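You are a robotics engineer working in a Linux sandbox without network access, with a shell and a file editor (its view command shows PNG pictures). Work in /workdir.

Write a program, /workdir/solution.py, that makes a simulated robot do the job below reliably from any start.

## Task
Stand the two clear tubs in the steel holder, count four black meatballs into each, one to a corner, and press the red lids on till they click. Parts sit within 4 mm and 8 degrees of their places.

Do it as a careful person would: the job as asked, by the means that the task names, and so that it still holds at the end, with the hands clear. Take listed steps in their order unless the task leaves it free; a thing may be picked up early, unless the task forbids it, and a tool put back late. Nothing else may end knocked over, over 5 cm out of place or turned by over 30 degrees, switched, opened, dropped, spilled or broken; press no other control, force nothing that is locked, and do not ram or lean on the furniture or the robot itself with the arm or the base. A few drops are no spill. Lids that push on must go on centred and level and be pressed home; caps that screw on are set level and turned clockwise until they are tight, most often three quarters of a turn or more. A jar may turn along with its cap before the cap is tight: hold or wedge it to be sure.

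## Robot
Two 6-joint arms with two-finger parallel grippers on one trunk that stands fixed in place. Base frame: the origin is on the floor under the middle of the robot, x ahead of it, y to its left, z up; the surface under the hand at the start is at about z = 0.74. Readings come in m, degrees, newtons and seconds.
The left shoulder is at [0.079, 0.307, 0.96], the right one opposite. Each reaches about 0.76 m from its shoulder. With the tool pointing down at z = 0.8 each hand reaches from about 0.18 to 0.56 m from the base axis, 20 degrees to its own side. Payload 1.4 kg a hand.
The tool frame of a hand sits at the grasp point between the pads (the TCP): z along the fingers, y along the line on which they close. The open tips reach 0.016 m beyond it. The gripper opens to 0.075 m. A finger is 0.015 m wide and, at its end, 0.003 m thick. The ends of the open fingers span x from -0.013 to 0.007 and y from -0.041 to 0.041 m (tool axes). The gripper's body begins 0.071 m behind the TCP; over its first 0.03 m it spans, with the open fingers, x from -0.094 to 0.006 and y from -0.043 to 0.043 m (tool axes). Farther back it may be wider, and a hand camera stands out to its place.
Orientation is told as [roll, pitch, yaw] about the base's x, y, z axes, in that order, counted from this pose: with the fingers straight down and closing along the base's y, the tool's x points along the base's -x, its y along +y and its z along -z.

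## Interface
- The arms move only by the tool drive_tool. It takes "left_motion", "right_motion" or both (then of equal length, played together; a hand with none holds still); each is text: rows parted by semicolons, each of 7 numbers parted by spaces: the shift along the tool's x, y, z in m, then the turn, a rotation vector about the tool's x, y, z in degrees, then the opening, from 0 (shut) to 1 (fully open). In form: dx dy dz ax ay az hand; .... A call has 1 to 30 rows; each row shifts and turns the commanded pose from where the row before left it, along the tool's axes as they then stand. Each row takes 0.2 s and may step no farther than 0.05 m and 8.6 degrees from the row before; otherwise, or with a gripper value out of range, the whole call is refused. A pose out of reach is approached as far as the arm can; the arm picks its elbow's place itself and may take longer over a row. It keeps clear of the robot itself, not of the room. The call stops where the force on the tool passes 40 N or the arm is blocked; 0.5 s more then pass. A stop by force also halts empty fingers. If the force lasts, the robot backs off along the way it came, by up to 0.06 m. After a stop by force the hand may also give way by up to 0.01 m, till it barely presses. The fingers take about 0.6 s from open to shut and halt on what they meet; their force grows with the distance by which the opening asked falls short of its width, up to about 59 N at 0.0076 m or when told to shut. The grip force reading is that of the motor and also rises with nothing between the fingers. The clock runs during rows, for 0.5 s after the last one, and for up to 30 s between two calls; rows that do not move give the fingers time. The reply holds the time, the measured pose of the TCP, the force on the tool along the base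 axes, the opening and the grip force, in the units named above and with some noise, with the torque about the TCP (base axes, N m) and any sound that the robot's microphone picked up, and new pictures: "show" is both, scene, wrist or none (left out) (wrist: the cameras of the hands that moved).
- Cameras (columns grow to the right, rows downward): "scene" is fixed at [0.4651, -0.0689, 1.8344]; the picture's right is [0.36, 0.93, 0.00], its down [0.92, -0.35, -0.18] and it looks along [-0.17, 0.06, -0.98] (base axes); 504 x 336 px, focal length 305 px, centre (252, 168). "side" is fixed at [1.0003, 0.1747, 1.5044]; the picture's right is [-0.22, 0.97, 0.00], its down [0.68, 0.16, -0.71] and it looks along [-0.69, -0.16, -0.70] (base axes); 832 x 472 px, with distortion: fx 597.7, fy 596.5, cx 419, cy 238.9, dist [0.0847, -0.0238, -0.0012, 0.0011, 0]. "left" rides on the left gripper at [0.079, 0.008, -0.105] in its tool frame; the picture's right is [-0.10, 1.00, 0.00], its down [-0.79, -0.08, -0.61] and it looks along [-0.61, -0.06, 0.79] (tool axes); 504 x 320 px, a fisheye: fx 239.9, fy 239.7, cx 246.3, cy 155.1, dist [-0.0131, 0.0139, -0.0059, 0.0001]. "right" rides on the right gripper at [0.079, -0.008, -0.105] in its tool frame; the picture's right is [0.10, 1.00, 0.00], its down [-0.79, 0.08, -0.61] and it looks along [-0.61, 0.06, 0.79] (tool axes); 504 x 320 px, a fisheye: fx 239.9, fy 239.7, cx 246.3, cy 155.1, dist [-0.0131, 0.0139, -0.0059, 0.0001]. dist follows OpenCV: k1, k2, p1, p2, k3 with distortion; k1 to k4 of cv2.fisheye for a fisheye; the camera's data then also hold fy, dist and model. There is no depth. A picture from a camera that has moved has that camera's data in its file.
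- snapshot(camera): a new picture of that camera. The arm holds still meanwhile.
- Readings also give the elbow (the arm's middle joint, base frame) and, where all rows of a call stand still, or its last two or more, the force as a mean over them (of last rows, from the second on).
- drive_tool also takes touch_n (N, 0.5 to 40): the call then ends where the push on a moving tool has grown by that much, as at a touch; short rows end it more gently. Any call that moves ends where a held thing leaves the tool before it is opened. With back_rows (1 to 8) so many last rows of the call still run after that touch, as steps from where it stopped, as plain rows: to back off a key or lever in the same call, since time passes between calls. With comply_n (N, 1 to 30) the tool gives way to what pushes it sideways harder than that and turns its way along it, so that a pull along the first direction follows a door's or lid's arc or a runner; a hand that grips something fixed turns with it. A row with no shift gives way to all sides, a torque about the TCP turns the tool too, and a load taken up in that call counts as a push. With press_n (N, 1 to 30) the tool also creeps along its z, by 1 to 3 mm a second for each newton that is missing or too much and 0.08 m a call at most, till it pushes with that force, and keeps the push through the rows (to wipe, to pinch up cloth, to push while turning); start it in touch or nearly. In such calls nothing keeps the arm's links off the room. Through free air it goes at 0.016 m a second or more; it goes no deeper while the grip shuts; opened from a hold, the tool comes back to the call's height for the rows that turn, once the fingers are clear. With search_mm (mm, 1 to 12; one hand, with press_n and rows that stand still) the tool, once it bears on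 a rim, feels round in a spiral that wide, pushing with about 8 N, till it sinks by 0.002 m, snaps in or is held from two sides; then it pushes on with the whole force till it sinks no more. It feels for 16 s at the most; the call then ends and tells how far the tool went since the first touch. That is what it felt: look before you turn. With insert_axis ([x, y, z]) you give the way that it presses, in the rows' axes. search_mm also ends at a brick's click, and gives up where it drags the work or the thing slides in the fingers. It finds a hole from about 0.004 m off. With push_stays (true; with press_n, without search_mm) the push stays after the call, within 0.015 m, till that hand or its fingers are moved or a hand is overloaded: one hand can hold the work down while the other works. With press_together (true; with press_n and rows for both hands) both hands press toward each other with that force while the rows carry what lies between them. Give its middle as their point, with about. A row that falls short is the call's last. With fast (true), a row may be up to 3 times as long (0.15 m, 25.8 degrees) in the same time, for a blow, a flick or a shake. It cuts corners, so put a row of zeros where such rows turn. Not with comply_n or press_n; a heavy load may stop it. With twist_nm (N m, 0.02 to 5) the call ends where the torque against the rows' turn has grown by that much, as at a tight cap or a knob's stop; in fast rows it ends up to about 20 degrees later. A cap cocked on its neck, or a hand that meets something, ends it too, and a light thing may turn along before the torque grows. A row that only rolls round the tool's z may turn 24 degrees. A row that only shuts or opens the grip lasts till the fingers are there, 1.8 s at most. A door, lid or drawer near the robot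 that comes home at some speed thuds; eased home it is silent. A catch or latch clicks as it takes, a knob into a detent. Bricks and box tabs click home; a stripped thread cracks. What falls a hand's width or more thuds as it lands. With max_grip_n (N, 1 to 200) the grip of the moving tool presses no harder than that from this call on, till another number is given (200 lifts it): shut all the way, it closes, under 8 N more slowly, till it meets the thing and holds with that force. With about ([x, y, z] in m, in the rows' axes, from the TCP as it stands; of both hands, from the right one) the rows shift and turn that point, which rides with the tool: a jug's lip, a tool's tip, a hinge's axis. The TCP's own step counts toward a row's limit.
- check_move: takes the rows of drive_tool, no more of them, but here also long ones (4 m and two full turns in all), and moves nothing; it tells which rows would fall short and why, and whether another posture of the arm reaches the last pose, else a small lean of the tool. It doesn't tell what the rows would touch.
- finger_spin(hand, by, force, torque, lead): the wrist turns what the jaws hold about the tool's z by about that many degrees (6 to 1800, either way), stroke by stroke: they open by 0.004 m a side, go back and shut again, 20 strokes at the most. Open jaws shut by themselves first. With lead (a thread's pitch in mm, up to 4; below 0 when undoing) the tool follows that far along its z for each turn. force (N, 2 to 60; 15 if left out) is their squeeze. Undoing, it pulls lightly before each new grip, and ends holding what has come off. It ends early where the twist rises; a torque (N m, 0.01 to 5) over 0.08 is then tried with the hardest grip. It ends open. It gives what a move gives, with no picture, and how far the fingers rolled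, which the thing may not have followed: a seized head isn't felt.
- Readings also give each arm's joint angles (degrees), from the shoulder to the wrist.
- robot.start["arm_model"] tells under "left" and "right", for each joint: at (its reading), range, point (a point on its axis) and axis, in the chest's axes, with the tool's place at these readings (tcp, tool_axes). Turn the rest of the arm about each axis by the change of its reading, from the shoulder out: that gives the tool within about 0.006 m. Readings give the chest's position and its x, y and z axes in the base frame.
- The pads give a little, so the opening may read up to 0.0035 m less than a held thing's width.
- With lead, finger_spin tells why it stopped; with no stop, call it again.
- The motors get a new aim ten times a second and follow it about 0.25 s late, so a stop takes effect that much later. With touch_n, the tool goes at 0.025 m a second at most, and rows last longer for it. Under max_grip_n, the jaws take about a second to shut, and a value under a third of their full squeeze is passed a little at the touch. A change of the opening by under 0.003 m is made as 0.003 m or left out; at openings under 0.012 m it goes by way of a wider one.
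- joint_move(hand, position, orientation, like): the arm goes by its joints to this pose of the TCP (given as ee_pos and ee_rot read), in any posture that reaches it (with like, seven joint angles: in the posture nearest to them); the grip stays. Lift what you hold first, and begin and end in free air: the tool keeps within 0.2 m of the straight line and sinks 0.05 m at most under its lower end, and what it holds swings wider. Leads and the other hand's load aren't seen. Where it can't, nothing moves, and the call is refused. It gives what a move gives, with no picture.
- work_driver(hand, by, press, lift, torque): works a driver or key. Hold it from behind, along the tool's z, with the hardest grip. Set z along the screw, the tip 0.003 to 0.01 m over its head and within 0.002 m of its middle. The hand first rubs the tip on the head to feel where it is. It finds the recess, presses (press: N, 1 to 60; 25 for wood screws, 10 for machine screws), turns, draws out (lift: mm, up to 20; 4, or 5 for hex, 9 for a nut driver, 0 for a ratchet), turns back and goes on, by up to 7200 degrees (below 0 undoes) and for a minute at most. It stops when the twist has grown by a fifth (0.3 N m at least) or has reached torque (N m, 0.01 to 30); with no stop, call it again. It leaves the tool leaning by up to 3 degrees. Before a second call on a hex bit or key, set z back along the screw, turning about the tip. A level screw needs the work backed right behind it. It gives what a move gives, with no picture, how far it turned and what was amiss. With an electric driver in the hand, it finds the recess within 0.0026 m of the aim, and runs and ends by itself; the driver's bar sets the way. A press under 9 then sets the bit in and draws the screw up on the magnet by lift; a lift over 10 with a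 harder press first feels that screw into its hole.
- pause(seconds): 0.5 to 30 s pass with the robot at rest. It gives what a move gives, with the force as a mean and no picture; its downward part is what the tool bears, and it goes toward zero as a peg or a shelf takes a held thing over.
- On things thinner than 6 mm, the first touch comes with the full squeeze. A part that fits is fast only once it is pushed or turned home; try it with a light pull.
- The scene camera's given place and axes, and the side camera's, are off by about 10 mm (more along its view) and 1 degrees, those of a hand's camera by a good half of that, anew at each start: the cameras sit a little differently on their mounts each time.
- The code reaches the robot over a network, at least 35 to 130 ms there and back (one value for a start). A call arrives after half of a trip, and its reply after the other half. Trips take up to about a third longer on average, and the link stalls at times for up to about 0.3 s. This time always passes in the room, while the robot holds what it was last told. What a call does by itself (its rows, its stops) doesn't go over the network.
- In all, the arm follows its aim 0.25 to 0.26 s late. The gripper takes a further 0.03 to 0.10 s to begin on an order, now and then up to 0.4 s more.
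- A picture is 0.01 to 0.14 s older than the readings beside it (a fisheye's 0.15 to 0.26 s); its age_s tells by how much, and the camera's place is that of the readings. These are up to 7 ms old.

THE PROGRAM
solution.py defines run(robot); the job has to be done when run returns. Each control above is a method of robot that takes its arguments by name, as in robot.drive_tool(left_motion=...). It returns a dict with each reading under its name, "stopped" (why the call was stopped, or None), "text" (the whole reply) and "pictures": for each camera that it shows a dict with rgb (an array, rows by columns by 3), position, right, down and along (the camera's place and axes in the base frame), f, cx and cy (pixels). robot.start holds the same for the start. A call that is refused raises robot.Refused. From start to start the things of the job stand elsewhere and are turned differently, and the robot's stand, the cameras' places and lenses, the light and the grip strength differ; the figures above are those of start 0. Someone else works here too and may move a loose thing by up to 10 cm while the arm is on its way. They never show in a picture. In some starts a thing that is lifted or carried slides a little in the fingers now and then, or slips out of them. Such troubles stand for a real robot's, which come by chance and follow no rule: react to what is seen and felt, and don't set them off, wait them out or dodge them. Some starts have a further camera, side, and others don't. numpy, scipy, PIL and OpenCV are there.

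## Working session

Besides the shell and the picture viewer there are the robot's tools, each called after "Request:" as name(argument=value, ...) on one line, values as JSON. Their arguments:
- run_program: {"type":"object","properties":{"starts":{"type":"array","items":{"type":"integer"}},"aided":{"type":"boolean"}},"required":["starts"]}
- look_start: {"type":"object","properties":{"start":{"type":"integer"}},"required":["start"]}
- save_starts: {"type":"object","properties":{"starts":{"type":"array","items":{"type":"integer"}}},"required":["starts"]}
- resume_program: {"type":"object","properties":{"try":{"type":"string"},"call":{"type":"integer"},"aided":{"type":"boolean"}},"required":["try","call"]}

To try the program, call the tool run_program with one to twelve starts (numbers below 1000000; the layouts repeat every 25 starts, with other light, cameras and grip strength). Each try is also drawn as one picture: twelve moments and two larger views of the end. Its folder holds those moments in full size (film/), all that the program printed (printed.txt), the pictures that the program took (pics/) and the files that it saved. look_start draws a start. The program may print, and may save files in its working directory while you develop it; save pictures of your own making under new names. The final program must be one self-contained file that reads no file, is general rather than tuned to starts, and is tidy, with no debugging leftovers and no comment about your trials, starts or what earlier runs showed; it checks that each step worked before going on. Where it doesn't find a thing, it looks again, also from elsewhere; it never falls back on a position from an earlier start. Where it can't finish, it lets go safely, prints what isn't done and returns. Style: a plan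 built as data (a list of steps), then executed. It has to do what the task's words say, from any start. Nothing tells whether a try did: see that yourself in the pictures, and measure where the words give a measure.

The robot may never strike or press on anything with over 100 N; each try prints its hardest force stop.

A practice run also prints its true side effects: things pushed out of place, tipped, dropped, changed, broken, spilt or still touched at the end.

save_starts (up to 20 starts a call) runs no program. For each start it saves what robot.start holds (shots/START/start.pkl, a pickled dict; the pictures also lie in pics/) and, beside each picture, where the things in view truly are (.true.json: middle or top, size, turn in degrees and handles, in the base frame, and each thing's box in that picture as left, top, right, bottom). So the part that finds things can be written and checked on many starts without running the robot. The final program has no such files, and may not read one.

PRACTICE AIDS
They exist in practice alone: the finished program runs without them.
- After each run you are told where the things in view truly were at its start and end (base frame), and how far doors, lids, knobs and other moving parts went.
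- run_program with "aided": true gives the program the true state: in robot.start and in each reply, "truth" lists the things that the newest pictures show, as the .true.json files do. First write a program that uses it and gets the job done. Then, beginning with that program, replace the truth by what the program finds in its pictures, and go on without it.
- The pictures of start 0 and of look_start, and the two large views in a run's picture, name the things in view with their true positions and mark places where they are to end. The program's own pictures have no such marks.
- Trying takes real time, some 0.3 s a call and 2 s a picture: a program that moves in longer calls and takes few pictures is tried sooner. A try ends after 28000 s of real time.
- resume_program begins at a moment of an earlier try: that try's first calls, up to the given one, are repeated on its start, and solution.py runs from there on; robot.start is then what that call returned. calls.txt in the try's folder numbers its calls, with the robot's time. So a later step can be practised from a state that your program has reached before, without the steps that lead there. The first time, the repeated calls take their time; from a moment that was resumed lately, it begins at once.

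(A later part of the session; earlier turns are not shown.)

```bash
cd /workdir; cat src/40_models.py src/50_find.py
```

```text
# ---------------------------------------------------------------- what the things look like

def on_finger(points, side, opening):
    return (points + [0, opening / 2, 0]) * [1, side, 1]


def gripper_edges(hand, opening):
    """The dark outline of the fingers. The rack sits on the finger at the robot's own side."""
    edges, outer = [], 1 if hand == "left" else -1
    for side in (1, -1):
        front, back = on_finger(FINGER_FRONT, side, opening), on_finger(FINGER_BACK, side, opening)
        inside = on_finger(np.array([-0.01, 0.008, -0.04]), side, opening)
        end = back[0] + (0.7 if side == outer else 1.0) * (back[1] - back[0])
        edges += [Edge(a, b, "dark", inside) for a, b in ((front[0], front[1]), (front[1], front[2]), (back[0], end))]
    if opening > 0.06:
        rack = on_finger(RACK, outer, opening)
        edges.append(Edge(rack[0], rack[1], "dark", rack[0] - 0.01 * UP))
    return edges


def cover(view, mask, points, margin=2):
    """Clears the convex outline of points (camera frame) in mask."""
    hull = cv2.convexHull(np.clip(view.pixels(points), -2000, 2000).round().astype(np.int32))
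    cv2.fillConvexPoly(mask, hull, 0)
    cv2.polylines(mask, [hull], True, 0, 2 * margin + 1)


def gripper_mask(view, mount, opening):
    mask, seen = view.lens.copy(), inverse(mount)
    for side in (1, -1):
        front = on_finger(FINGER_FRONT, side, opening)
        back = on_finger(FINGER_BACK[0] + np.outer([0, 0.5, 1.3], FINGER_BACK[1] - FINGER_BACK[0]), side, opening)
        cover(view, mask, apply(seen, np.r_[front[:2], back[:2]]))
        cover(view, mask, apply(seen, np.r_[front[1:], back[1:]]))
    half = max(0.045, opening / 2 + 0.026)
    body = itertools.product((-0.094, 0.009), np.linspace(-half, half, 9), (-0.063, -0.1, -0.2))
    cover(view, mask, apply(seen, list(body)))
    return mask


def hand_spheres(opening, camera):
    """Spheres (x, y, z, radius) in tool axes that enclose the fingers, the gripper's body and its camera."""
    spheres = []
    for z in (0.0148, 0.011, 0.006, 0.0, -0.008, -0.018, -0.03, -0.042, -0.054):
        radius = np.interp(-z, -FINGER_FRONT[:, 2], FINGER_FRONT[:, 1]) / 2
        front, back = FINGER_FRONT[0, 0] - radius, np.interp(-z, -FINGER_BACK[:, 2], FINGER_BACK[:, 0]) + radius
        for x, side in itertools.product(np.linspace(front, back, int((front - back) / 0.014) + 3), (1, -1)):
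            spheres.append((x, side * (opening / 2 + radius), z, radius))
    body = itertools.product(np.linspace(-0.079, -0.005, 4), np.linspace(-0.031, 0.031, 4))
    spheres += [(x, y, -0.082, 0.02) for x, y in body] + [(-0.045, 0, z, 0.042) for z in (-0.125, -0.165)]
    stalk = np.linspace([-0.005, 0, -0.145], camera + [0, 0, -0.015], 5)
    return spheres + [(*point, 0.012) for point in stalk] + [(*(camera + [0.005, 0, -0.007]), 0.023)]


def slab(place, bottom, top, frame=np.eye(4)):
    x, y, half_x, half_y = place
    return frame, np.array([x - half_x, y - half_y, bottom]), np.array([x + half_x, y + half_y, top])


def fence(place, thickness, top, frame=np.eye(4)):
    """The four walls just inside a rectangle, as boxes."""
    x, y, half_x, half_y = place
    half = thickness / 2
    return [slab(wall, 0, top, frame) for side in (1, -1)
            for wall in ((x + side * (half_x - half), y, half, half_y), (x, y + side * (half_y - half), half_x, half))]


def holder_boxes(frame=np.eye(4)):
    boxes = [slab(PLATE, 0, PLATE_TOP, frame)]
    for x, y in POCKETS:
        boxes += fence((x, y, POCKET_OUTER, POCKET_OUTER), POCKET_OUTER - POCKET_INNER, POCKET_RIM, frame)
    return boxes


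def walls(place, bottom, top, eye, outward=1):
    """Top and bottom edges of those of a rectangle's four walls whose face is turned to the eye."""
    edges = []
    for high, low in zip(ring(square(*place, top), "step"), ring(square(*place, bottom), "step", weight=0.6)):
        if outward * np.cross(unit(high.b - high.a), UP) @ unit(eye - high.a) > 0.08:
            edges += [high, low]
    return edges


def moved(edges, frame):
    return [e._replace(a=apply(frame, e.a), b=apply(frame, e.b), inside=None if e.inside is None else apply(frame, e.inside))
            for e in edges]


def holder_edges(eye):
    edges = ring(square(*LABEL, PLATE_TOP), "red", np.array([*LABEL[:2], PLATE_TOP]), 2.0)
    edges += ring(square(*PLATE, PLATE_TOP), "step") + walls(PLATE, 0, PLATE_TOP, eye)[1::2]
    for (x, y), (half, outward) in itertools.product(POCKETS, ((POCKET_OUTER, 1), (POCKET_INNER, -1))):
        edges += walls((x, y, half, half), PLATE_TOP, POCKET_RIM, eye, outward)
    return edges


def station_edges(eye, holder=np.eye(4)):
    edges = moved(holder_edges(apply(inverse(holder), eye)), holder)
    for edge in ring(square(*TRAY, TRAY_RIM), "line", weight=0.5):
        corner = 0.018 * unit(edge.b - edge.a)
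        edges.append(edge._replace(a=edge.a + corner, b=edge.b - corner))
    board = ring(square(*BOARD, 0), "step") + walls(BOARD, -BOARD_THICKNESS, 0, eye)[1::2]
    return edges + [edge._replace(weight=0.4) for edge in board]


def tub_edges(eye):
    """Each wall shows as a yellowish band between its top and bottom edge, the ribs as lines."""
    edges, inner = [], TUB_HALF - TUB_WALL
    for quarter in range(4):
        side = flat(0, 0, 0, quarter * np.pi / 2)
        middle = np.array([TUB_HALF, 0, TUB_HEIGHT / 2])
        facing = unit(apply(inverse(side), eye) - middle)[0]
        lines = ((TUB_HALF, 0), (inner, TUB_HEIGHT)) if facing > 0 else ((TUB_HALF, TUB_HEIGHT), (inner, 0.001))
        for x, z in lines if abs(facing) > 0.1 else ():
            a, b = np.array([x, -x, z]), np.array([x, x, z])
            edges += moved([Edge(a, b, "tint", middle), Edge(a, b, "dim", None, 0.5)], side)
        if abs(facing) <= 0.1:
            edges += moved([Edge(middle + [0, -0.03, 0], middle + [0, 0.03, 0], "rib")], side)
        if quarter < 2:
            edges += moved([Edge(np.array([-0.03, 0, TUB_RIB]), np.array([0.03, 0, TUB_RIB]), "rib")], side)
    outline = box_outline([-TUB_HALF, -TUB_HALF, 0], [TUB_HALF, TUB_HALF, TUB_HEIGHT], eye, "tint")
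    return edges + [edge for edge in outline if edge.a[2] != edge.b[2]]


def lid_edges(eye):
    return box_outline([-LID_HALF, -LID_HALF, 0], [LID_HALF, LID_HALF, LID_PLATE], eye, "red")


def across(ways):
    """Two unit vectors square to each of these directions."""
    first = unit(np.cross(ways, [0.6, 0.8, 0.01]))
    return first, np.cross(unit(ways), first)


def ball_edges(eye):
    first, second = across(eye)
    angles = np.arange(10)[:, None] * np.pi / 5
    return ring(1.04 * BALL_RADIUS * (np.cos(angles) * first + np.sin(angles) * second), "dark", np.zeros(3))


EDGES = {"tub": tub_edges, "lid": lid_edges, "ball": ball_edges}


# ---------------------------------------------------------------- finding things in a picture

def red_mask(view, level=0.35):
    return (view.red > level * view.light) & (view.red > 14) & (view.free > 0)


def label_ends(view, z):
    """The pixels at both ends of each red patch that has about the shape of the holder's label at height z."""
    patches, count = ndimage.label(ndimage.binary_closing(red_mask(view, 0.15), np.ones((3, 3))))
    found = []
    for index in np.flatnonzero(np.bincount(patches.ravel())[1:] > 25) + 1:
        spots = view.on_plane(view.grid[patches == index], z)
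        corners = cv2.boxPoints(cv2.minAreaRect(spots[:, :2].astype(np.float32)))
        sides = np.linalg.norm(corners - np.roll(corners, -1, 0), axis=1)
        corners = np.roll(corners, -sides[:2].argmin(), 0)
        if 0.7 < sides.max() / (2 * LABEL[2]) < 1.35 and 0.35 < sides.min() / (2 * LABEL[3]) < 1.9:
            found.append(view.project([[*corners[:2].mean(0), z], [*corners[2:].mean(0), z]]))
    return found


def pin_to_label(view, seen, doubt, ends):
    """The holder's pose in the camera's frame, its doubt and the surprise, once the label's ends lie at these pixels."""
    points = np.array([[LABEL[0] + side * LABEL[2], LABEL[1], PLATE_TOP] for side in (1, -1)])
    motion = np.zeros(6)
    for _ in range(4):
        uv = [view.pixels(apply(seen @ nudge(motion + 1e-5 * d), points)).ravel() for d in np.eye(7, 6, -1)]
        slope = (np.array(uv[1:]) - uv[0]).T / 1e-5
        gain = doubt @ slope.T @ np.linalg.inv(slope @ doubt @ slope.T + 2.5 ** 2 * np.eye(4))
        motion = gain @ (ends.ravel() - uv[0] + slope @ motion)
    return seen @ nudge(motion), doubt - gain @ slope @ doubt, motion @ np.linalg.solve(doubt, motion)


def mount_doubt(view):
    """The doubt of a fixed camera's pose as it is told, as that of a small motion of the base frame."""
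    about = carry_over(view.pose)
    return about @ spread(0.008, 0.02, 1.1, 1.1) @ about.T


def doubt_at(view, where):
    """The doubt of the view's pose, as that of a small motion of a thing that it shows."""
    back = carry_over(inverse(where))
    return back @ view.doubt @ back.T


def find_holder(view, level, model):
    """The pose of the holder, standing at this level, and the fit of the model round it; None where it isn't seen."""
    found = []
    for ends in label_ends(view, level + PLATE_TOP):
        for pair in (ends, ends[::-1]):
            first, second = view.on_plane(pair, level + PLATE_TOP)
            guess = flat(*(first + second)[:2] / 2, level, np.arctan2(*(first - second)[1::-1])) @ flat(0, -LABEL[1], 0)
            doubt = doubt_at(view, guess) + spread(0.008, 0.001, 0.1, 5)
            seen, doubt, _ = pin_to_label(view, inverse(view.pose) @ guess, doubt, pair)
            fit = fit_edges(view, model, seen, doubt, holder_boxes(), tries=150)
            if fit.count > 15 and fit.support > 0.55:
                found.append((flat(*view.on_plane(view.pixels(fit.pose[:3, 3]), level), yaw_of(view.pose @ fit.pose)), fit))
    return max(found, key=lambda pair: pair[1].score, default=None)


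def outside(place, points):
    """How far points lie outside a rectangle; below 0 inside."""
    over = np.abs(np.asarray(points)[..., :2] - place[:2]) - place[2:]
    return np.linalg.norm(np.maximum(over, 0), axis=-1) + np.minimum(over.max(-1), 0)


def ground(points, holder, overhang=0.006):
    """The height of what lies under these points: holder, tray, board or table."""
    level = np.where(outside(TRAY, points) < 0, TRAY_FLOOR, 0.0)
    level = np.where(outside(PLATE, apply(inverse(holder), points)) < overhang, PLATE_TOP, level)
    return np.where(outside(BOARD, points) < overhang, level, -BOARD_THICKNESS)


def resting(where, half, holder):
    """The ways in which a square thing may lie at about this place: level, or tipped over the board's edge."""
    middle, out = where[:3, 3], outside(BOARD, where[:3, 3])
    level = flat(*middle[:2], ground(middle, holder, 0.015), yaw_of(where))
    if not -0.012 < out < 1.5 * half:
        return [level]
    axis = (np.abs(middle[:2] - BOARD[:2]) - BOARD[2:]).argmax()
    outward = np.eye(3)[axis] * np.sign(middle[axis] - BOARD[axis])
    edge = np.r_[middle[:2], 0] - out * outward
    beyond = ((apply(level, square(0, 0, half, half, 0)) - edge) @ outward).max()
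    tip = turn(np.cross(UP, outward) * np.arcsin(BOARD_THICKNESS / max(beyond, 0.025)))
    return [level, pose(tip, edge - tip @ edge) @ flat(*middle[:2], 0, yaw_of(where))]


def field(region, step, yaw=0.0, z=0.0):
    """A square grid of points over a region (x, y, half size); the first index runs along its own x."""
    ticks = np.arange(-region[2], region[2], step)
    return apply(flat(*region[:2], z, yaw), np.stack(np.meshgrid(ticks, ticks, [0], indexing="ij"), -1)[:, :, 0])


def peaks(score, least):
    return np.argwhere((score == ndimage.maximum_filter(score, 5)) & (score > least))


def distance(first, second):
    return np.linalg.norm(first[:2, 3] - second[:2, 3])


def thin_out(found, apart):
    """The best of (score, pose) pairs, no two of them nearer than apart."""
    kept = []
    for score, where in sorted(found, key=lambda pair: -pair[0])[:400]:
        if all(distance(where, other) > apart for _, other in kept):
            kept.append((score, where))
    return kept


def ball_score(view, centres):
    """How well a dark, olive disc of a ball's size shows at each of these points, up to 1."""
    local = apply(inverse(view.pose), centres)
    middle = view.pixels(local)[..., None, :]
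    first, second = (view.pixels(local + BALL_RADIUS * way)[..., None, :] - middle for way in across(local))
    angles = np.arange(14)[:, None] * np.pi / 7
    spokes = np.cos(angles) * first + np.sin(angles) * second
    channels = cv2.GaussianBlur(np.dstack([np.log(view.value + 8), view.tint, view.red / (view.light + 15)]), (0, 0), 0.6)
    core, inner, outer = (view.sample(channels, middle + share * spokes) for share in (0.4, 0.72, 1.27))
    clear = view.sample(view.free, middle + 1.27 * spokes) > 0.99
    contrast = np.tanh((outer[..., 0] - np.maximum(inner[..., 0], np.median(core[..., 0], -1)[..., None])) / 0.35)
    outline = (contrast * clear).sum(-1) / np.maximum(clear.sum(-1), 10)
    olive = np.median(np.concatenate([core[..., 1], inner[..., 1]], -1), -1)
    colour = 6 * np.clip(olive - np.median(outer[..., 1], -1), -0.01, 0.045) + 3 * np.clip(olive, -0.02, 0.03) - 0.36
    return outline + colour - 3 * np.maximum(np.median(core[..., 2], -1) - 0.1, 0)


def best_ball(view, centre, within):
    """The best score of a ball within so much of this centre, and where it is."""
    spots = field((*centre[:2], within + 1e-4), within / 6, z=centre[2]).reshape(-1, 3)
    scores = ball_score(view, spots)
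    share = np.exp((scores - scores.max()) / 0.03)
    return scores.max(), pose(None, share @ spots / share.sum())


def find_balls(views, region, holder):
    """(score, pose) of what looks like a ball lying in the region."""
    spots, found = field(region, 0.003), []
    spots[..., 2] = ground(spots, holder) + BALL_REST
    for view in views:
        wanted = view.sees(spots)
        score = np.zeros(wanted.shape)
        score[wanted] = ball_score(view, spots[wanted]) if wanted.any() else 0
        steep = -unit(spots - view.eye)[..., 2]
        for i, j in peaks(score, 0.3):
            best, where = best_ball(view, spots[i, j], 0.003)
            found.append((best - 0.5 * max(0.8 - steep[i, j], 0) * (len(views) > 1), where))
    return thin_out([pair for pair in found if pair[0] > 0.35], 0.021)


def tub_score(view, region, yaw, step):
    """How much each point of the turned field looks like the middle of an upright tub turned by yaw."""
    half, length, total = round(TUB_HALF / step), int(0.052 / step) | 1, 0
    plain = view.free * (cv2.dilate(red_mask(view, 0.25).astype(np.float32), np.ones((5, 5))) == 0)
    both = cv2.GaussianBlur(np.dstack([view.tint, np.log(view.light + 16)]), (0, 0), 0.7)
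    levels = [view.project(field(region, step, yaw, z)) for z in (0.001, TUB_HEIGHT)]
    layers = [(view.sample(both, pixels), view.sample(plain, pixels) > 0.99) for pixels in levels]
    ways = unit(field(region, step, yaw) - view.eye) @ turn([0, 0, yaw])

    def lines(layer, axis, order, blur, usual, glare):
        """Faint steps or ridges across the axis, averaged along a wall's length."""
        image, clear = layer
        change = ndimage.gaussian_filter1d(image, blur, axis=axis, order=order) / usual
        change = np.tanh(change) / (1 + (change[..., 1:] / glare) ** 2) * ndimage.minimum_filter1d(clear, 5, axis=axis)[..., None]
        return ndimage.uniform_filter1d(change, length, axis=1 - axis)

    for axis in (0, 1):
        slopes = [lines(layer, axis, 1, 0.8, [0.003, 0.006], 12) for layer in layers]
        for side in (1, -1):
            low, high = (np.roll(side * slope, -side * half, axis) for slope in slopes)
            far = np.tanh(np.roll(side * ways[..., axis], -side * half, axis) / 0.1)[..., None]
            outer, inner = np.where(far > 0, high, low), np.abs(far) * np.where(far > 0, low, high)
            total = total - outer[..., 0] + 0.6 * inner[..., 0] + 0.5 * np.abs(outer[..., 1]) + 0.3 * np.abs(inner[..., 1])
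        rib = lines(layers[0], axis, 2, 1.0, [0.0015, 0.003], 18)
        total = total - rib[..., 0] + np.abs(rib[..., 1])
    return total / 8


def lid_score(view, region, yaw, step):
    """How much each point of the turned field looks like the middle of a lid turned by yaw."""
    pixels = view.project(field(region, step, yaw, LID_PLATE))
    red = view.sample(red_mask(view).astype(np.float32), pixels)
    free = view.sample(view.free, pixels)
    sizes = [int((2 * LID_HALF + more) / step) | 1 for more in (-0.004, 0.008, 0.022)]
    red_in, plain_in, plain_near, plain_far, free_near, free_far = (
        cv2.boxFilter(image, -1, (sizes[k],) * 2, normalize=False) / sizes[0] ** 2
        for image, k in ((red, 0), (free - red, 0), (free - red, 1), (free - red, 2), (free, 1), (free, 2)))
    ringed = (plain_far - plain_near) / np.maximum(free_far - free_near, 0.2)
    return (0.7 * np.minimum(red_in / 0.6, 1) + 0.3 * red_in) * (0.4 + 0.6 * ringed) - 2 * plain_in


def find_squares(views, region, score, least, step=0.002):
    """(score, pose) of the places and turns at which the score, taken over the views, peaks."""
    found, wide = [], (*region[:2], region[2] + 0.05)
    for yaw in np.arange(0, 90, 6) * DEG:
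        spots = field(wide, step, yaw)
        weights = [cv2.blur(view.sees(spots).astype(np.float32), (35, 35)) for view in views]
        total = sum(score(view, wide, yaw, step) * weight for view, weight in zip(views, weights))
        total = total / np.maximum(sum(weights), 0.5) * (np.linalg.norm(spots[..., :2] - region[:2], axis=-1) < region[2])
        found += [(total[i, j], flat(*spots[i, j], yaw)) for i, j in peaks(total, least)]
    return thin_out(found, 0.05)


def find(kind, views, region, holder):
    if kind == "ball":
        return find_balls(views, region, holder)
    return find_squares(views, region, *((tub_score, 0.4) if kind == "tub" else (lid_score, 0.6)))
```

```bash
cd /workdir; cat src/60_arm.py src/70_bench.py
```

```text
# ---------------------------------------------------------------- the arms

JOINTS = [0, 1, 3, 4, 5, 6]                     # the third of the seven readings is a dummy
ROW_SHIFT, ROW_TURN, MOST_ROWS = 0.048, 8.3 * DEG, 30
PLAY = 0.2 * DEG                                # half the slack between a motor and its link
# A joint trails its command by its droop and its friction, and creeps no finer than in steps of its slip.
DROOP = np.radians([0, -0.32, -0.2, -0.05, 0, 0])
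FRICTION = np.radians([0.33, 1.53, 1.03, 1.12, 0.88, 0.85])
FRICTION_BY_LOAD = np.radians([0, 0.11, 0.15, 0, 0, 0])
SLIP = np.radians([0.22, 0.5, 0.45, 0.35, 0.25, 0.35])
STIFFNESS = np.array([80.0, 80, 80, 10, 10, 10])    # N m a radian


class Chain:
    """The nominal kinematics of an arm, in the base frame, for many sets of joint angles at once."""

    def __init__(self, model, chest):
        self.zero = np.radians(model["at"])[JOINTS]
        self.low, self.high = np.radians(model["range"])[JOINTS].T
        self.points = apply(chest, model["point"])[JOINTS]
        self.axes = unit(np.array(model["axis"])[JOINTS] @ chest[:3, :3].T)
        self.tool = chest @ pose(proper(model["tool_axes"]), model["tcp"])
        upper, fore = unit(np.diff(self.points[1:4], axis=0))
        self.low[2] = max(self.low[2], self.zero[2] - np.arccos(upper @ fore) + 8 * DEG)    # never quite stretched

    def forward(self, angles):
        """Tool poses, Jacobians (shift of the TCP, turn) and points on the joint axes."""
        change = np.atleast_2d(angles) - self.zero
        link = np.tile(np.eye(4), (len(change), 1, 1))
        axes, points = np.zeros((2, len(change), 6, 3))
        for j, (axis, point) in enumerate(zip(self.axes, self.points)):
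            axes[:, j], points[:, j] = link[:, :3, :3] @ axis, link[:, :3, :3] @ point + link[:, :3, 3]
            skew, angle = np.cross(np.eye(3), axis), change[:, j, None, None]
            step = np.tile(np.eye(4), (len(change), 1, 1))
            step[:, :3, :3] += np.sin(angle) * skew + (1 - np.cos(angle)) * (skew @ skew)
            step[:, :3, 3] = point - step[:, :3, :3] @ point
            link = link @ step
        tools = link @ self.tool
        slopes = np.concatenate([np.cross(axes, tools[:, None, :3, 3] - points), axes], 2).transpose(0, 2, 1)
        return tools, slopes, points

    def seed(self, goals):
        """Joint angles near those that reach the goals with the elbow up."""
        wrist = goals[:, :3, 3] - 0.045 * goals[:, :3, 0] - 0.17 * goals[:, :3, 2] - self.points[0]
        bearing = np.arctan2(wrist[:, 1], wrist[:, 0])
        angles = np.tile(np.radians([0.0, 40, 75, 55, 90, 0]), (len(goals), 1))
        angles[:, 0] = bearing * self.axes[0, 2]
        tools, slopes, _ = self.forward(angles)
        lacking = np.cross(tools[:, :3, 1], goals[:, :3, 1])
        angles[:, 5] = np.arctan2((lacking * slopes[:, 3:, 5]).sum(1), (tools[:, :3, 1] * goals[:, :3, 1]).sum(1))
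        return angles

    def solve(self, goals, angles=None):
        """Joint angles for the goals, and whether each is met."""
        angles = self.seed(goals) if angles is None else np.tile(angles, (len(goals), 1))
        for _ in range(25):
            tools, slopes, _ = self.forward(angles)
            error = np.c_[goals[:, :3, 3] - tools[:, :3, 3],
                          Rotation.from_matrix(goals[:, :3, :3] @ tools[:, :3, :3].transpose(0, 2, 1)).as_rotvec()]
            if np.abs(error).max() < 1e-5:
                break
            back = slopes.transpose(0, 2, 1)
            step = np.linalg.solve(back @ slopes + 2e-5 * np.eye(6), back @ error[..., None])[..., 0]
            angles = angles + step / np.maximum(1, np.abs(step).max(1, keepdims=True) / 0.35)
            angles[:, 2] = np.maximum(angles[:, 2], self.low[2])
        return angles, np.abs(error).max(1) < 1e-3

    def weight_torques(self, angles):
        """Roughly what the arm's own weight loads each joint with, in N m."""
        tools, slopes, points = self.forward(angles)
        masses = ((1, points[:, 1:3].mean(1), 14.0), (2, points[:, 2:4].mean(1), 10.0), (3, points[:, 4], 5.0),
                  (5, (tools @ [-0.04, 0, -0.11, 1])[:, :3], 9.0))
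        torques = np.zeros((len(tools), 6))
        for last, centre, weight in masses:
            moment = np.cross(centre[:, None] - points, -weight * UP)
            torques[:, :last + 1] += (moment * slopes[:, 3:].transpose(0, 2, 1)).sum(-1)[:, :last + 1]
        return torques - [0, 9.0, 4.8, 0.4, 0, 0]


class Arm:
    """One arm. It learns from its camera where it truly is, and leads its joints against their friction.

    Poses are those of the real fingers, in the station frame. The learnt errors are, for each joint, an offset,
    a share of slack and a give under weight, and last a shift and turn of the station itself.
    """

    def __init__(self, robot, hand):
        self.robot, self.hand = robot, hand
        start = robot.start
        self.chain = Chain(start["arm_model"][hand], pose(proper(start["chest axes"]), start["chest position"]))
        self.station, self.local = np.eye(4), np.eye(4)
        self.errors = np.r_[np.zeros(6), -PLAY * np.array([1, 0.2, 0, 1, 1, 1]), np.zeros(10)]
        self.error_doubt = np.diag(np.square(np.r_[
            np.array([1.2, 2, 2, 2.5, 1.5, 3.5]) * DEG, np.full(6, 0.07 * DEG),
            np.array([0, 0.12, 0.25, 0.8, 1.5, 0]) * DEG, 0.018, 0.018, 0.004, 1.5 * DEG]))
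        self.slack, self.more_friction = np.zeros(6), np.zeros(6)
        self.read(start)
        self.command, self.command_doubt = self.angles, np.full(6, (0.15 * DEG) ** 2)
        self.grip = self.opening / FULL_OPENING
        self.mount = inverse(self.told) @ View(start["pictures"][hand]).told
        self.held, self.hold, self.ready = None, None, False

    def read(self, reply):
        self.reply = reply
        rot = Rotation.from_euler("xyz", reply[self.hand + "_ee_rot"], degrees=True).as_matrix() @ TOOL_DOWN
        self.told = pose(rot, reply[self.hand + "_ee_pos"])
        coarse = np.radians(reply[self.hand + "_joint angles"])[JOINTS]
        tools, slopes, _ = self.chain.forward(coarse)
        slope = slopes[0, :3]
        gain = slope.T @ np.linalg.inv(slope @ slope.T + 0.01 * np.eye(3))
        self.angles = coarse + gain @ (self.told[:3, 3] - tools[0, :3, 3])
        self.opening = reply[self.hand + "_gripper_width"]
        self.force = self.station[:3, :3].T @ reply[self.hand + "_wrist_force"]

    # ---- where the hand truly is

    def frame(self):
        """The base frame as seen from the station."""
        return self.local @ flat(*self.errors[18:]) @ inverse(self.station)

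    def bend(self, angles, slack):
        """How far the links stand from their motors' readings."""
        return self.errors[:6] + self.errors[6:12] * slack + self.errors[12:18] * self.chain.weight_torques(angles)[0]

    def links(self):
        return self.angles + self.bend(self.angles, self.slack)

    def tools(self, links):
        return self.frame() @ self.chain.forward(links)[0]

    @property
    def pose(self):
        return self.tools(self.links())[0]

    def slopes(self):
        """How each joint shifts and turns the TCP, along the station's axes."""
        return np.kron(np.eye(2), self.frame()[:3, :3]) @ self.chain.forward(self.links())[1][0]

    def reach(self, goals, near=None):
        """Link angles for the goals, and how far each stays inside the joints' ranges (below 0: out of reach)."""
        links, met = self.chain.solve(inverse(self.frame()) @ np.array(goals).reshape(-1, 4, 4), near)
        motors = links - self.errors[:6]
        room = np.minimum(motors - self.chain.low, self.chain.high - motors).min(1)
        return links, np.where(met, room, -1.0)

    def spheres(self, links, opening, load=()):
        """Centres and radii of spheres that enclose the hand, its load and the forearm, in each of these postures."""
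        tools, _, points = self.chain.forward(links)
        hand = np.array([*hand_spheres(opening, self.mount[:3, 3]), *load])
        forearm = np.linspace(points[:, 2], points[:, 3], 6, axis=1)
        centres = np.concatenate([hand[:, :3] @ tools[:, :3, :3].transpose(0, 2, 1) + tools[:, None, :3, 3],
                                  forearm, points[:, 4:5]], 1)
        return apply(self.frame(), centres), np.r_[hand[:, 3], np.full(7, 0.05)]

    def view(self):
        """What the hand's camera shows now, placed by the arm's readings."""
        if self.hand not in self.reply.get("pictures", ()):
            self.send([], 1, show="wrist")
        view = View(self.reply["pictures"][self.hand])
        view.free = gripper_mask(view, self.mount, self.opening)
        self.local = np.eye(4)
        joints = carry_over(pose(None, self.pose[:3, 3]))
        stray = joints @ spread(0.0011, 0.0009, 0.28, 0.22) @ joints.T
        joints = joints @ self.slopes()
        self.error_slopes = np.c_[joints, joints * self.slack, joints * self.chain.weight_torques(self.angles),
                                  np.eye(6)[:, [0, 1, 2, 5]]]
        view.pose = self.pose @ self.mount
        view.doubt = self.error_slopes @ self.error_doubt @ self.error_slopes.T + stray
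        return view

    def learn_place(self, view, fit):
        """Corrects the newest view, and what is known of the arm, by a fit of the station's edges."""
        info, wrong = fit.info / 2, six_of(inverse(view.pose @ fit.pose))
        gain = self.error_doubt @ self.error_slopes.T @ np.linalg.solve(np.eye(6) + info @ view.doubt, info)
        self.errors = self.errors + gain @ wrong
        self.error_doubt = self.error_doubt - gain @ self.error_slopes @ self.error_doubt
        view.pose, view.doubt = inverse(fit.pose), 2 * fit.doubt
        self.local = view.pose @ inverse(self.pose @ self.mount)

    def find_mount(self):
        """Finds how the camera really sits on the hand from the outline of the fingers at two openings."""
        seen, to_tool = inverse(self.mount), carry_over(self.mount)
        doubt = to_tool @ spread(0.004, 0.0075, 0.4, 0.4) @ to_tool.T
        info, pull, found = np.linalg.inv(doubt), np.zeros(6), 0
        for opening in (0.03, FULL_OPENING):
            self.set_fingers(opening, show="wrist")
            view = self.view()
            fit = fit_edges(view, lambda eye: gripper_edges(self.hand, self.opening), seen, doubt, mask=view.lens)
            if fit.support > 0.6:
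                info, pull, found = info + fit.info, pull + fit.pull, found + 1
        if found == 2:
            self.mount = inverse(seen @ nudge(np.linalg.solve(info, pull)))
        return found == 2

    # ---- moving

    def friction(self, angles):
        return FRICTION + self.more_friction + FRICTION_BY_LOAD * self.chain.weight_torques(angles)[0]

    def send(self, commands, still=0, **options):
        """Drives through the commanded joint angles, then stands for some rows; tells why it stopped, if it did."""
        commands = np.clip(np.reshape(commands, (-1, 6)), self.chain.low - 2 * DEG, self.chain.high)
        rows, tools = [], self.chain.forward([self.command, *commands])[0]
        for before, after in zip(tools, tools[1:]):
            step = six_of(inverse(before) @ after)
            parts = int(max(np.linalg.norm(step[:3]) / ROW_SHIFT, np.linalg.norm(step[3:]) / ROW_TURN)) + 1
            for k in range(parts):
                rows.append(np.r_[turn(-step[3:] * k / parts) @ step[:3], step[3:] / DEG] / parts)
        rows += [np.zeros(6)] * still
        for first in range(0, len(rows), MOST_ROWS):
            text = "; ".join(" ".join(f"{v:.6f}" for v in (*row, self.grip)) for row in rows[first:first + MOST_ROWS])
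            now = {key: value for key, value in options.items() if key != "show" or first + MOST_ROWS >= len(rows)}
            self.read(self.robot.drive_tool(**{self.hand + "_motion": text}, **now))
            if self.reply["stopped"]:
                break
        if len(commands):
            self.command = commands[-1]
            if self.reply["stopped"]:
                self.command, self.command_doubt = self.angles + DROOP, np.full(6, (2 * DEG) ** 2)
        return self.reply["stopped"]

    def follow(self, path, free=True, show=False):
        """Takes the links through the given angles, one set a row. Moves through free air teach it the friction."""
        start, friction = self.angles, self.friction(self.angles)
        heading = np.clip((self.command - start - DROOP) / friction, -0.75, 0.75)
        last, slack, commands, run = self.links(), self.slack, [], np.zeros(6)
        for links in path:
            moving = np.abs(links - last) > 0.03 * DEG
            way = np.where(moving, np.sign(links - last), heading)
            run = np.where(way * heading > 0, run, 0) + np.abs(links - last) * moving
            slack, last = np.where(moving, way, slack), np.where(moving, links, last)
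            if not commands and np.abs(way - heading).max() > 0.5:
                commands.append(start + DROOP + 0.85 * friction * way)
            heading = way
            commands.append(last - self.bend(last, slack) + DROOP + self.friction(last) * way)
        stuck = (run > 0) & (np.abs(commands[-1] - self.command) < 0.15 * DEG) & (heading * (self.command - start - DROOP) > friction)
        commands[-1] = np.where(stuck, self.command + 0.15 * DEG * heading, commands[-1])
        stopped = self.send(commands, 2 if show else 1, **({"show": "wrist"} if show else {}))
        self.slack = np.where(run > 1.0 * DEG, slack, np.clip(self.slack + (self.angles - start) / PLAY, -1, 1))
        if free and not stopped and np.linalg.norm(self.force) < 9:
            self.learn_lag(heading, run > 0, np.abs(self.angles - start) > SLIP)
        return stopped

    def learn_lag(self, heading, driven, moved):
        """A joint that has just moved trails its command by its friction; what is left over is an error of belief."""
        extra = self.command - self.angles - DROOP - self.friction(self.angles) * heading
        extra = np.where(driven & (moved | (extra * heading > 1.5 * SLIP)), extra, 0)
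        doubt = self.command_doubt + (0.1 * SLIP) ** 2 + np.maximum(np.abs(extra) - 1.0 * DEG, 0) ** 2 * 4
        gain = np.where(extra != 0, doubt / (doubt + (0.55 * SLIP) ** 2), 0)
        self.command, self.command_doubt = self.command - gain * extra, doubt * (1 - gain)
        self.more_friction = np.clip(self.more_friction + 0.08 * (1 - gain) * extra * heading, -0.25 * FRICTION, 0.25 * FRICTION)

    def line(self, start, goal, speed):
        """Link angles, one set a row, that take the hand straight from the posture start to the pose goal."""
        origin = self.tools(start)[0]
        shift, rotation = goal[:3, 3] - origin[:3, 3], turn_of(goal[:3, :3] @ origin[:3, :3].T)
        shares = eased(max(np.linalg.norm(shift) / speed, np.linalg.norm(rotation) / (25 * DEG)))
        return self.reach([pose(turn(s * rotation) @ origin[:3, :3], origin[:3, 3] + s * shift) for s in shares], start)[0]

    def arc(self, start, end):
        """Link angles, one set a row, that take all joints evenly from one posture to another."""
        tools = self.tools(np.linspace(start, end, 9))
        steps = np.array([six_of(inverse(a) @ b) for a, b in zip(tools, tools[1:])])
        shift, rotation = np.linalg.norm(steps.reshape(-1, 2, 3), axis=2).sum(0)
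        return start + np.outer(eased(max(shift / 0.18, rotation / (36 * DEG))), end - start)

    def glide(self, goal, speed=0.08, **options):
        return self.follow(self.line(self.links(), goal, speed), **options)

    def miss(self, goal):
        """The shift and turn that would bring the hand to the goal, along the station's axes."""
        now = self.pose
        return np.r_[goal[:3, 3] - now[:3, 3], turn_of(goal[:3, :3] @ now[:3, :3].T)]

    def trim(self, goal, within, tries=7):
        """Brings the hand within the six tolerances of the goal, stirring as few joints as will do; tells whether it is."""
        for left in range(tries, -1, -1):
            miss, slopes = self.miss(goal) / within, self.slopes() / within[:, None]
            if np.abs(miss).max() < 1 or not left:
                break
            choices = []
            for chosen in np.array(list(itertools.product((0, 1), repeat=6)))[1:]:
                part = slopes * chosen
                step = np.linalg.solve(part.T @ part + np.eye(6) * (0.3 / DEG) ** 2, part.T @ miss)
                least = SLIP - np.abs(self.errors[6:12] * (np.sign(step) - self.slack))
                step = np.sign(step) * np.maximum(np.abs(step), np.maximum(least, 0.05 * DEG)) * chosen
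                choices.append((np.sum((miss - slopes @ step) ** 2) + np.sum((0.42 * SLIP * part) ** 2), step))
            step = min(choices, key=lambda choice: choice[0])[1]
            rows = 1 + int(np.abs(step).max() / (1.2 * DEG))
            if self.follow(np.linspace(self.links(), self.links() + step, rows + 1)[1:]):
                return False
        return np.abs(miss).max() < 1

    def push(self, goal, force, rows=4):
        """Aims the soft joints so far past the goal that the hand, once held up there, pushes with this force."""
        links = self.reach(goal, self.links())[0][0]
        torques = self.slopes()[:3].T @ force
        aim = links - self.bend(links, self.slack) + DROOP + torques / STIFFNESS + self.friction(links) * np.tanh(torques / STIFFNESS / FRICTION)
        return self.send(np.linspace(self.command, aim, rows + 1)[1:], 2)

    def relax(self):
        """Takes all strain off the joints, so that the hand neither pushes nor springs when it lets go."""
        return self.send(np.linspace(self.command, self.angles + DROOP, 3)[1:])

    def set_fingers(self, opening, force=200, **options):
        self.grip = float(np.clip(opening / FULL_OPENING, 0, 1))
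        self.send([], 2, max_grip_n=force, **options)


def eased(seconds):
    """The share of a move that is done after each row, gentle at its start and at its end."""
    rows = int(seconds / 0.2 + 1.8)
    speeds = np.minimum(1, np.minimum((np.arange(rows) + 1) / 1.5, (rows - np.arange(rows)) / 2.5))
    return np.cumsum(speeds) / speeds.sum()


# ---------------------------------------------------------------- what is known of the things

COUNTS = {"tub": 2, "lid": 2, "ball": 8}
HALF_SIZES = {"tub": TUB_HALF, "lid": LID_HALF, "ball": BALL_RADIUS}
SURE = {"tub": 0.5, "lid": 0.6, "ball": 0.5}    # the support of an edge fit that shows a thing is there
VOXEL, PILE_HEIGHT = 0.008, 0.15
WORK_REGION = (*BOARD[:2], WORK_RANGE)


def own_doubt(kind, shift, rise, tilt, yaw):
    """A ball looks the same however it is turned."""
    return spread(shift, max(rise, 0.0013), 0.01, 0.01) if kind == "ball" else spread(shift, rise, tilt, yaw)


def outline_points(kind):
    """Points in a thing's own frame whose hull encloses it."""
    half = HALF_SIZES[kind]
    if kind == "ball":
        return half * unit(np.array(list(itertools.product((-1, 0, 1), repeat=3)))) * 1.1
    top = square(0, 0, half, half, TUB_HEIGHT) if kind == "tub" else square(0, 0, KNOB_RADIUS, KNOB_RADIUS, LID_HEIGHT)
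    return np.r_[square(0, 0, half, half, 0), square(0, 0, half, half, LID_PLATE), top]


class Thing:
    """A tub, lid or ball: its pose in the station frame and how surely it has been seen (over 1: from close by)."""

    def __init__(self, kind, where, score):
        self.kind, self.pose, self.score = kind, where, score

    def boxes(self):
        half = HALF_SIZES[self.kind]
        if self.kind == "tub":
            return fence((0, 0, half, half), TUB_WALL, TUB_HEIGHT, self.pose)
        if self.kind == "lid":
            return [slab((0, 0, size, size), 0, top, self.pose) for size, top in ((half, LID_PLATE), (KNOB_RADIUS, LID_HEIGHT))]
        return [slab((0, 0, 0.8 * half, 0.8 * half), -0.8 * half, 0.8 * half, self.pose)]


class Pocket:
    """One of the holder's two places and what has been put there."""

    def __init__(self, place):
        self.place = flat(*place, PLATE_TOP)
        self.tub, self.lid, self.filled = None, None, set()

    def cell(self, corner):
        return apply(self.tub.pose, [*corner, TUB_WALL + BALL_REST])

    def rim(self):
        return self.tub.pose @ flat(0, 0, TUB_HEIGHT)


class Bench:
    """The things on the table, in the station frame, and the room that they leave."""

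    def __init__(self, station):
        self.station, self.holder = station, np.eye(4)
        self.pockets = [Pocket(place) for place in POCKETS]
        self.loose, self.vain = [], []
        self.pile_points = field((*BOARD[:2], 0.5), VOXEL, z=-BOARD_THICKNESS)[:, :, None] + np.outer(
            np.arange(0.5, 2 * PILE_HEIGHT / VOXEL), VOXEL * UP)
        self.pile_seen, self.pile_carved = np.zeros((2, *self.pile_points.shape[:3]), bool)
        self.pile_gaps = np.ones(self.pile_seen.shape)

    def things(self, without=None):
        placed = [thing for pocket in self.pockets for thing in (pocket.tub, pocket.lid) if thing]
        return [thing for thing in self.loose + placed if thing is not without]

    def seat(self, pocket):
        return self.holder @ pocket.place

    def is_placed(self, where):
        return any(pocket.tub and distance(pocket.tub.pose, where) < 0.04 for pocket in self.pockets)

    # ---- room

    def gaps(self, centres, radii, without=None):
        """For each set of spheres: its gap to each hard thing, and its gap to the pile of cloth."""
        things = self.things(without)
        boxes = [slab(BOARD, -0.1, 0), slab((0, 0, 2, 2), -0.1, -BOARD_THICKNESS), slab(*SHELF, inverse(self.station)),
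                 *fence(TRAY, TRAY_WALL, TRAY_RIM), *holder_boxes(self.holder)]
        gaps = [np.linalg.norm(centres - thing.pose[:3, 3], axis=-1) - BALL_RADIUS for thing in things if thing.kind == "ball"]
        for frame, low, high in boxes + [box for thing in things if thing.kind != "ball" for box in thing.boxes()]:
            over = np.abs(apply(inverse(frame), centres) - (low + high) / 2) - (high - low) / 2
            gaps.append(np.linalg.norm(np.maximum(over, 0), axis=-1) + np.minimum(over.max(-1), 0))
        cells = np.moveaxis(centres - self.pile_points[0, 0, 0], -1, 0) / VOXEL
        soft = ndimage.map_coordinates(self.pile_gaps, cells, order=1, mode="nearest")
        return (np.array(gaps) - radii).min(-1).T, (soft - radii).min(-1)

    def map_pile(self, views):
        """Bounds the pile of cloth: it can only be where no view shows anything else, and its sides slope."""
        for view in views:
            coloured = red_mask(view, 0.2) | (view.tint > 0.16) & (view.value > 50)
            coloured = ndimage.binary_fill_holes(cv2.morphologyEx(coloured.astype(np.uint8), cv2.MORPH_CLOSE, np.ones((7, 7))))
            pixels = view.project(self.pile_points)
            seen = view.sample(view.free, pixels) > 0.99
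            inside = view.sample(coloured.astype(np.float32), pixels) > 0.01
            self.pile_seen |= seen & inside
            self.pile_carved |= seen & ~inside
        solid = np.cumprod(~self.pile_carved[..., 1:], axis=2).astype(bool)
        foot = solid[..., 0] & self.pile_seen[..., 1] & (outside(BOARD, self.pile_points[:, :, 0]) > -0.02)
        for lid in self.things():
            if lid.kind == "lid" and lid.score > 0.8:
                foot &= np.linalg.norm(self.pile_points[:, :, 0, :2] - lid.pose[:2, 3], axis=-1) > 0.055
        patches = ndimage.label(foot)[0]
        foot &= np.bincount(patches.ravel())[patches] * VOXEL ** 2 > 0.002
        foot = ndimage.binary_dilation(foot, iterations=20, mask=solid[..., 0] & ~self.pile_seen[..., 1])
        slope = 0.025 + 1.6 * VOXEL * ndimage.distance_transform_edt(foot)
        heights = np.minimum(np.minimum((solid.sum(2) + 1) * VOXEL, slope), PILE_HEIGHT) * foot
        inside = self.pile_points[..., 2] + BOARD_THICKNESS < heights[..., None]
        if inside.any():
            self.pile_gaps = VOXEL * np.where(inside, 0.5 - ndimage.distance_transform_edt(inside),
                                              ndimage.distance_transform_edt(~inside) - 0.5)

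    # ---- seeing

    def blinds(self, frame, without=None):
        """The boxes that hide what lies behind them, as seen from a frame."""
        boxes = holder_boxes(self.holder) + [box for thing in self.things(without) if thing.kind != "tub" for box in thing.boxes()]
        return [(inverse(frame) @ at, low, high) for at, low, high in boxes]

    def register(self, view):
        """A fit of the station's edges to a view, or None where too little of it shows."""
        guesses = [(inverse(view.pose), view.doubt)]
        if np.trace(view.doubt[3:, 3:]) > (2.2 * DEG) ** 2:
            back, seen = carry_over(self.holder), inverse(view.pose) @ self.holder
            pins = [pin_to_label(view, seen, doubt_at(view, self.holder), pair)
                    for ends in label_ends(view, PLATE_TOP) for pair in (ends, ends[::-1])]
            guesses = [(seen @ inverse(self.holder), back @ doubt @ back.T) for seen, doubt, surprise in pins if surprise < 30]
        fits = [fit_edges(view, lambda eye: station_edges(eye, self.holder), *guess, self.blinds(np.eye(4))) for guess in guesses]
        return max((fit for fit in fits if fit.count >= 15 and fit.support > 0.55), key=lambda fit: fit.score, default=None)

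    def fit(self, view, kind, guess, doubt, without=None):
        """Fits a thing's edges near a guessed pose; the result's pose is in the station frame."""
        fit = fit_edges(view, EDGES[kind], inverse(view.pose) @ guess, doubt, self.blinds(guess, without), tries=30)
        return fit._replace(pose=view.pose @ fit.pose)

    def fit_loose(self, view, kind, where, without):
        """The best fit of a thing that lies at about this place in any of the ways it can."""
        guesses = [where] if kind == "ball" else resting(where, HALF_SIZES[kind], self.holder)
        doubt = own_doubt(kind, 0.003 if kind == "ball" else 0.005, 0.0007, 0.5, 4)
        fits = [self.fit(view, kind, guess, doubt + doubt_at(view, guess) * (kind != "ball"), without) for guess in guesses]
        return max(fits, key=lambda fit: fit.support * min(fit.count, 8))

    def take_stock(self, views, kinds=COUNTS):
        """Lists anew the loose things that the views show from afar."""
        for kind in kinds:
            found = [(score - 0.25 * sum(k == kind and distance(where, at) < 0.02 for k, at in self.vain), where)
                     for score, where in find(kind, views, WORK_REGION, self.holder) if not self.is_placed(where)]
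            wanted = COUNTS[kind] - sum({"tub": bool(p.tub), "lid": bool(p.lid), "ball": len(p.filled)}[kind] for p in self.pockets)
            found = thin_out([pair for pair in found if pair[0] > 0.2], 0)[:wanted]
            self.loose = [thing for thing in self.loose if thing.kind != kind] + [Thing(kind, at, score) for score, at in found]
        self.map_pile(views)

    def refresh(self, view, middle, span, kinds):
        """Brings the loose things round a point up to date from a close view; returns those that it shows."""
        shown = []
        for kind in kinds:
            for score, where in find(kind, [view], (*middle[:2], span), self.holder)[:COUNTS[kind] + 1]:
                known = [t for t in self.loose if t.kind == kind and distance(t.pose, where) < 1.2 * HALF_SIZES[kind]]
                if self.is_placed(where) or any(thing in shown for thing in known):
                    continue
                thing = known[0] if known else Thing(kind, where, score)
                fit = self.fit_loose(view, kind, where, thing)
                if fit.count >= 5 and fit.support > SURE[kind] and score + fit.support > (1.05 if known else 1.25):
                    thing.pose, thing.score = fit.pose, 1 + fit.support
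                    shown.append(thing)
                    self.loose += [] if known else [thing]
        for thing in list(self.loose):
            points = apply(thing.pose, outline_points(thing.kind))
            if (thing.kind in kinds and thing not in shown and np.linalg.norm(thing.pose[:2, 3] - middle[:2]) < 0.8 * span
                    and view.sees(points).all() and not hidden(points[-1], view.eye, self.blinds(np.eye(4), thing))):
                thing.score -= 0.4
                if thing.score < 0.3:
                    self.loose.remove(thing)
        return shown

    def forget(self, thing):
        """Notes that a thing wasn't to be had where it seemed to lie."""
        self.vain.append((thing.kind, thing.pose))
        self.loose = [other for other in self.loose if other is not thing]

    def follow_holder(self, view):
        """Finds the holder anew and, if it has been shifted, moves what stands in it along."""
        found = find_holder(view, 0.0, holder_edges)
        if found and np.abs(apply(found[0], square(*PLATE, 0)) - apply(self.holder, square(*PLATE, 0))).max() > 0.005:
            for thing in set(self.things()) - set(self.loose):
                thing.pose = found[0] @ inverse(self.holder) @ thing.pose
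            self.holder = found[0]
```

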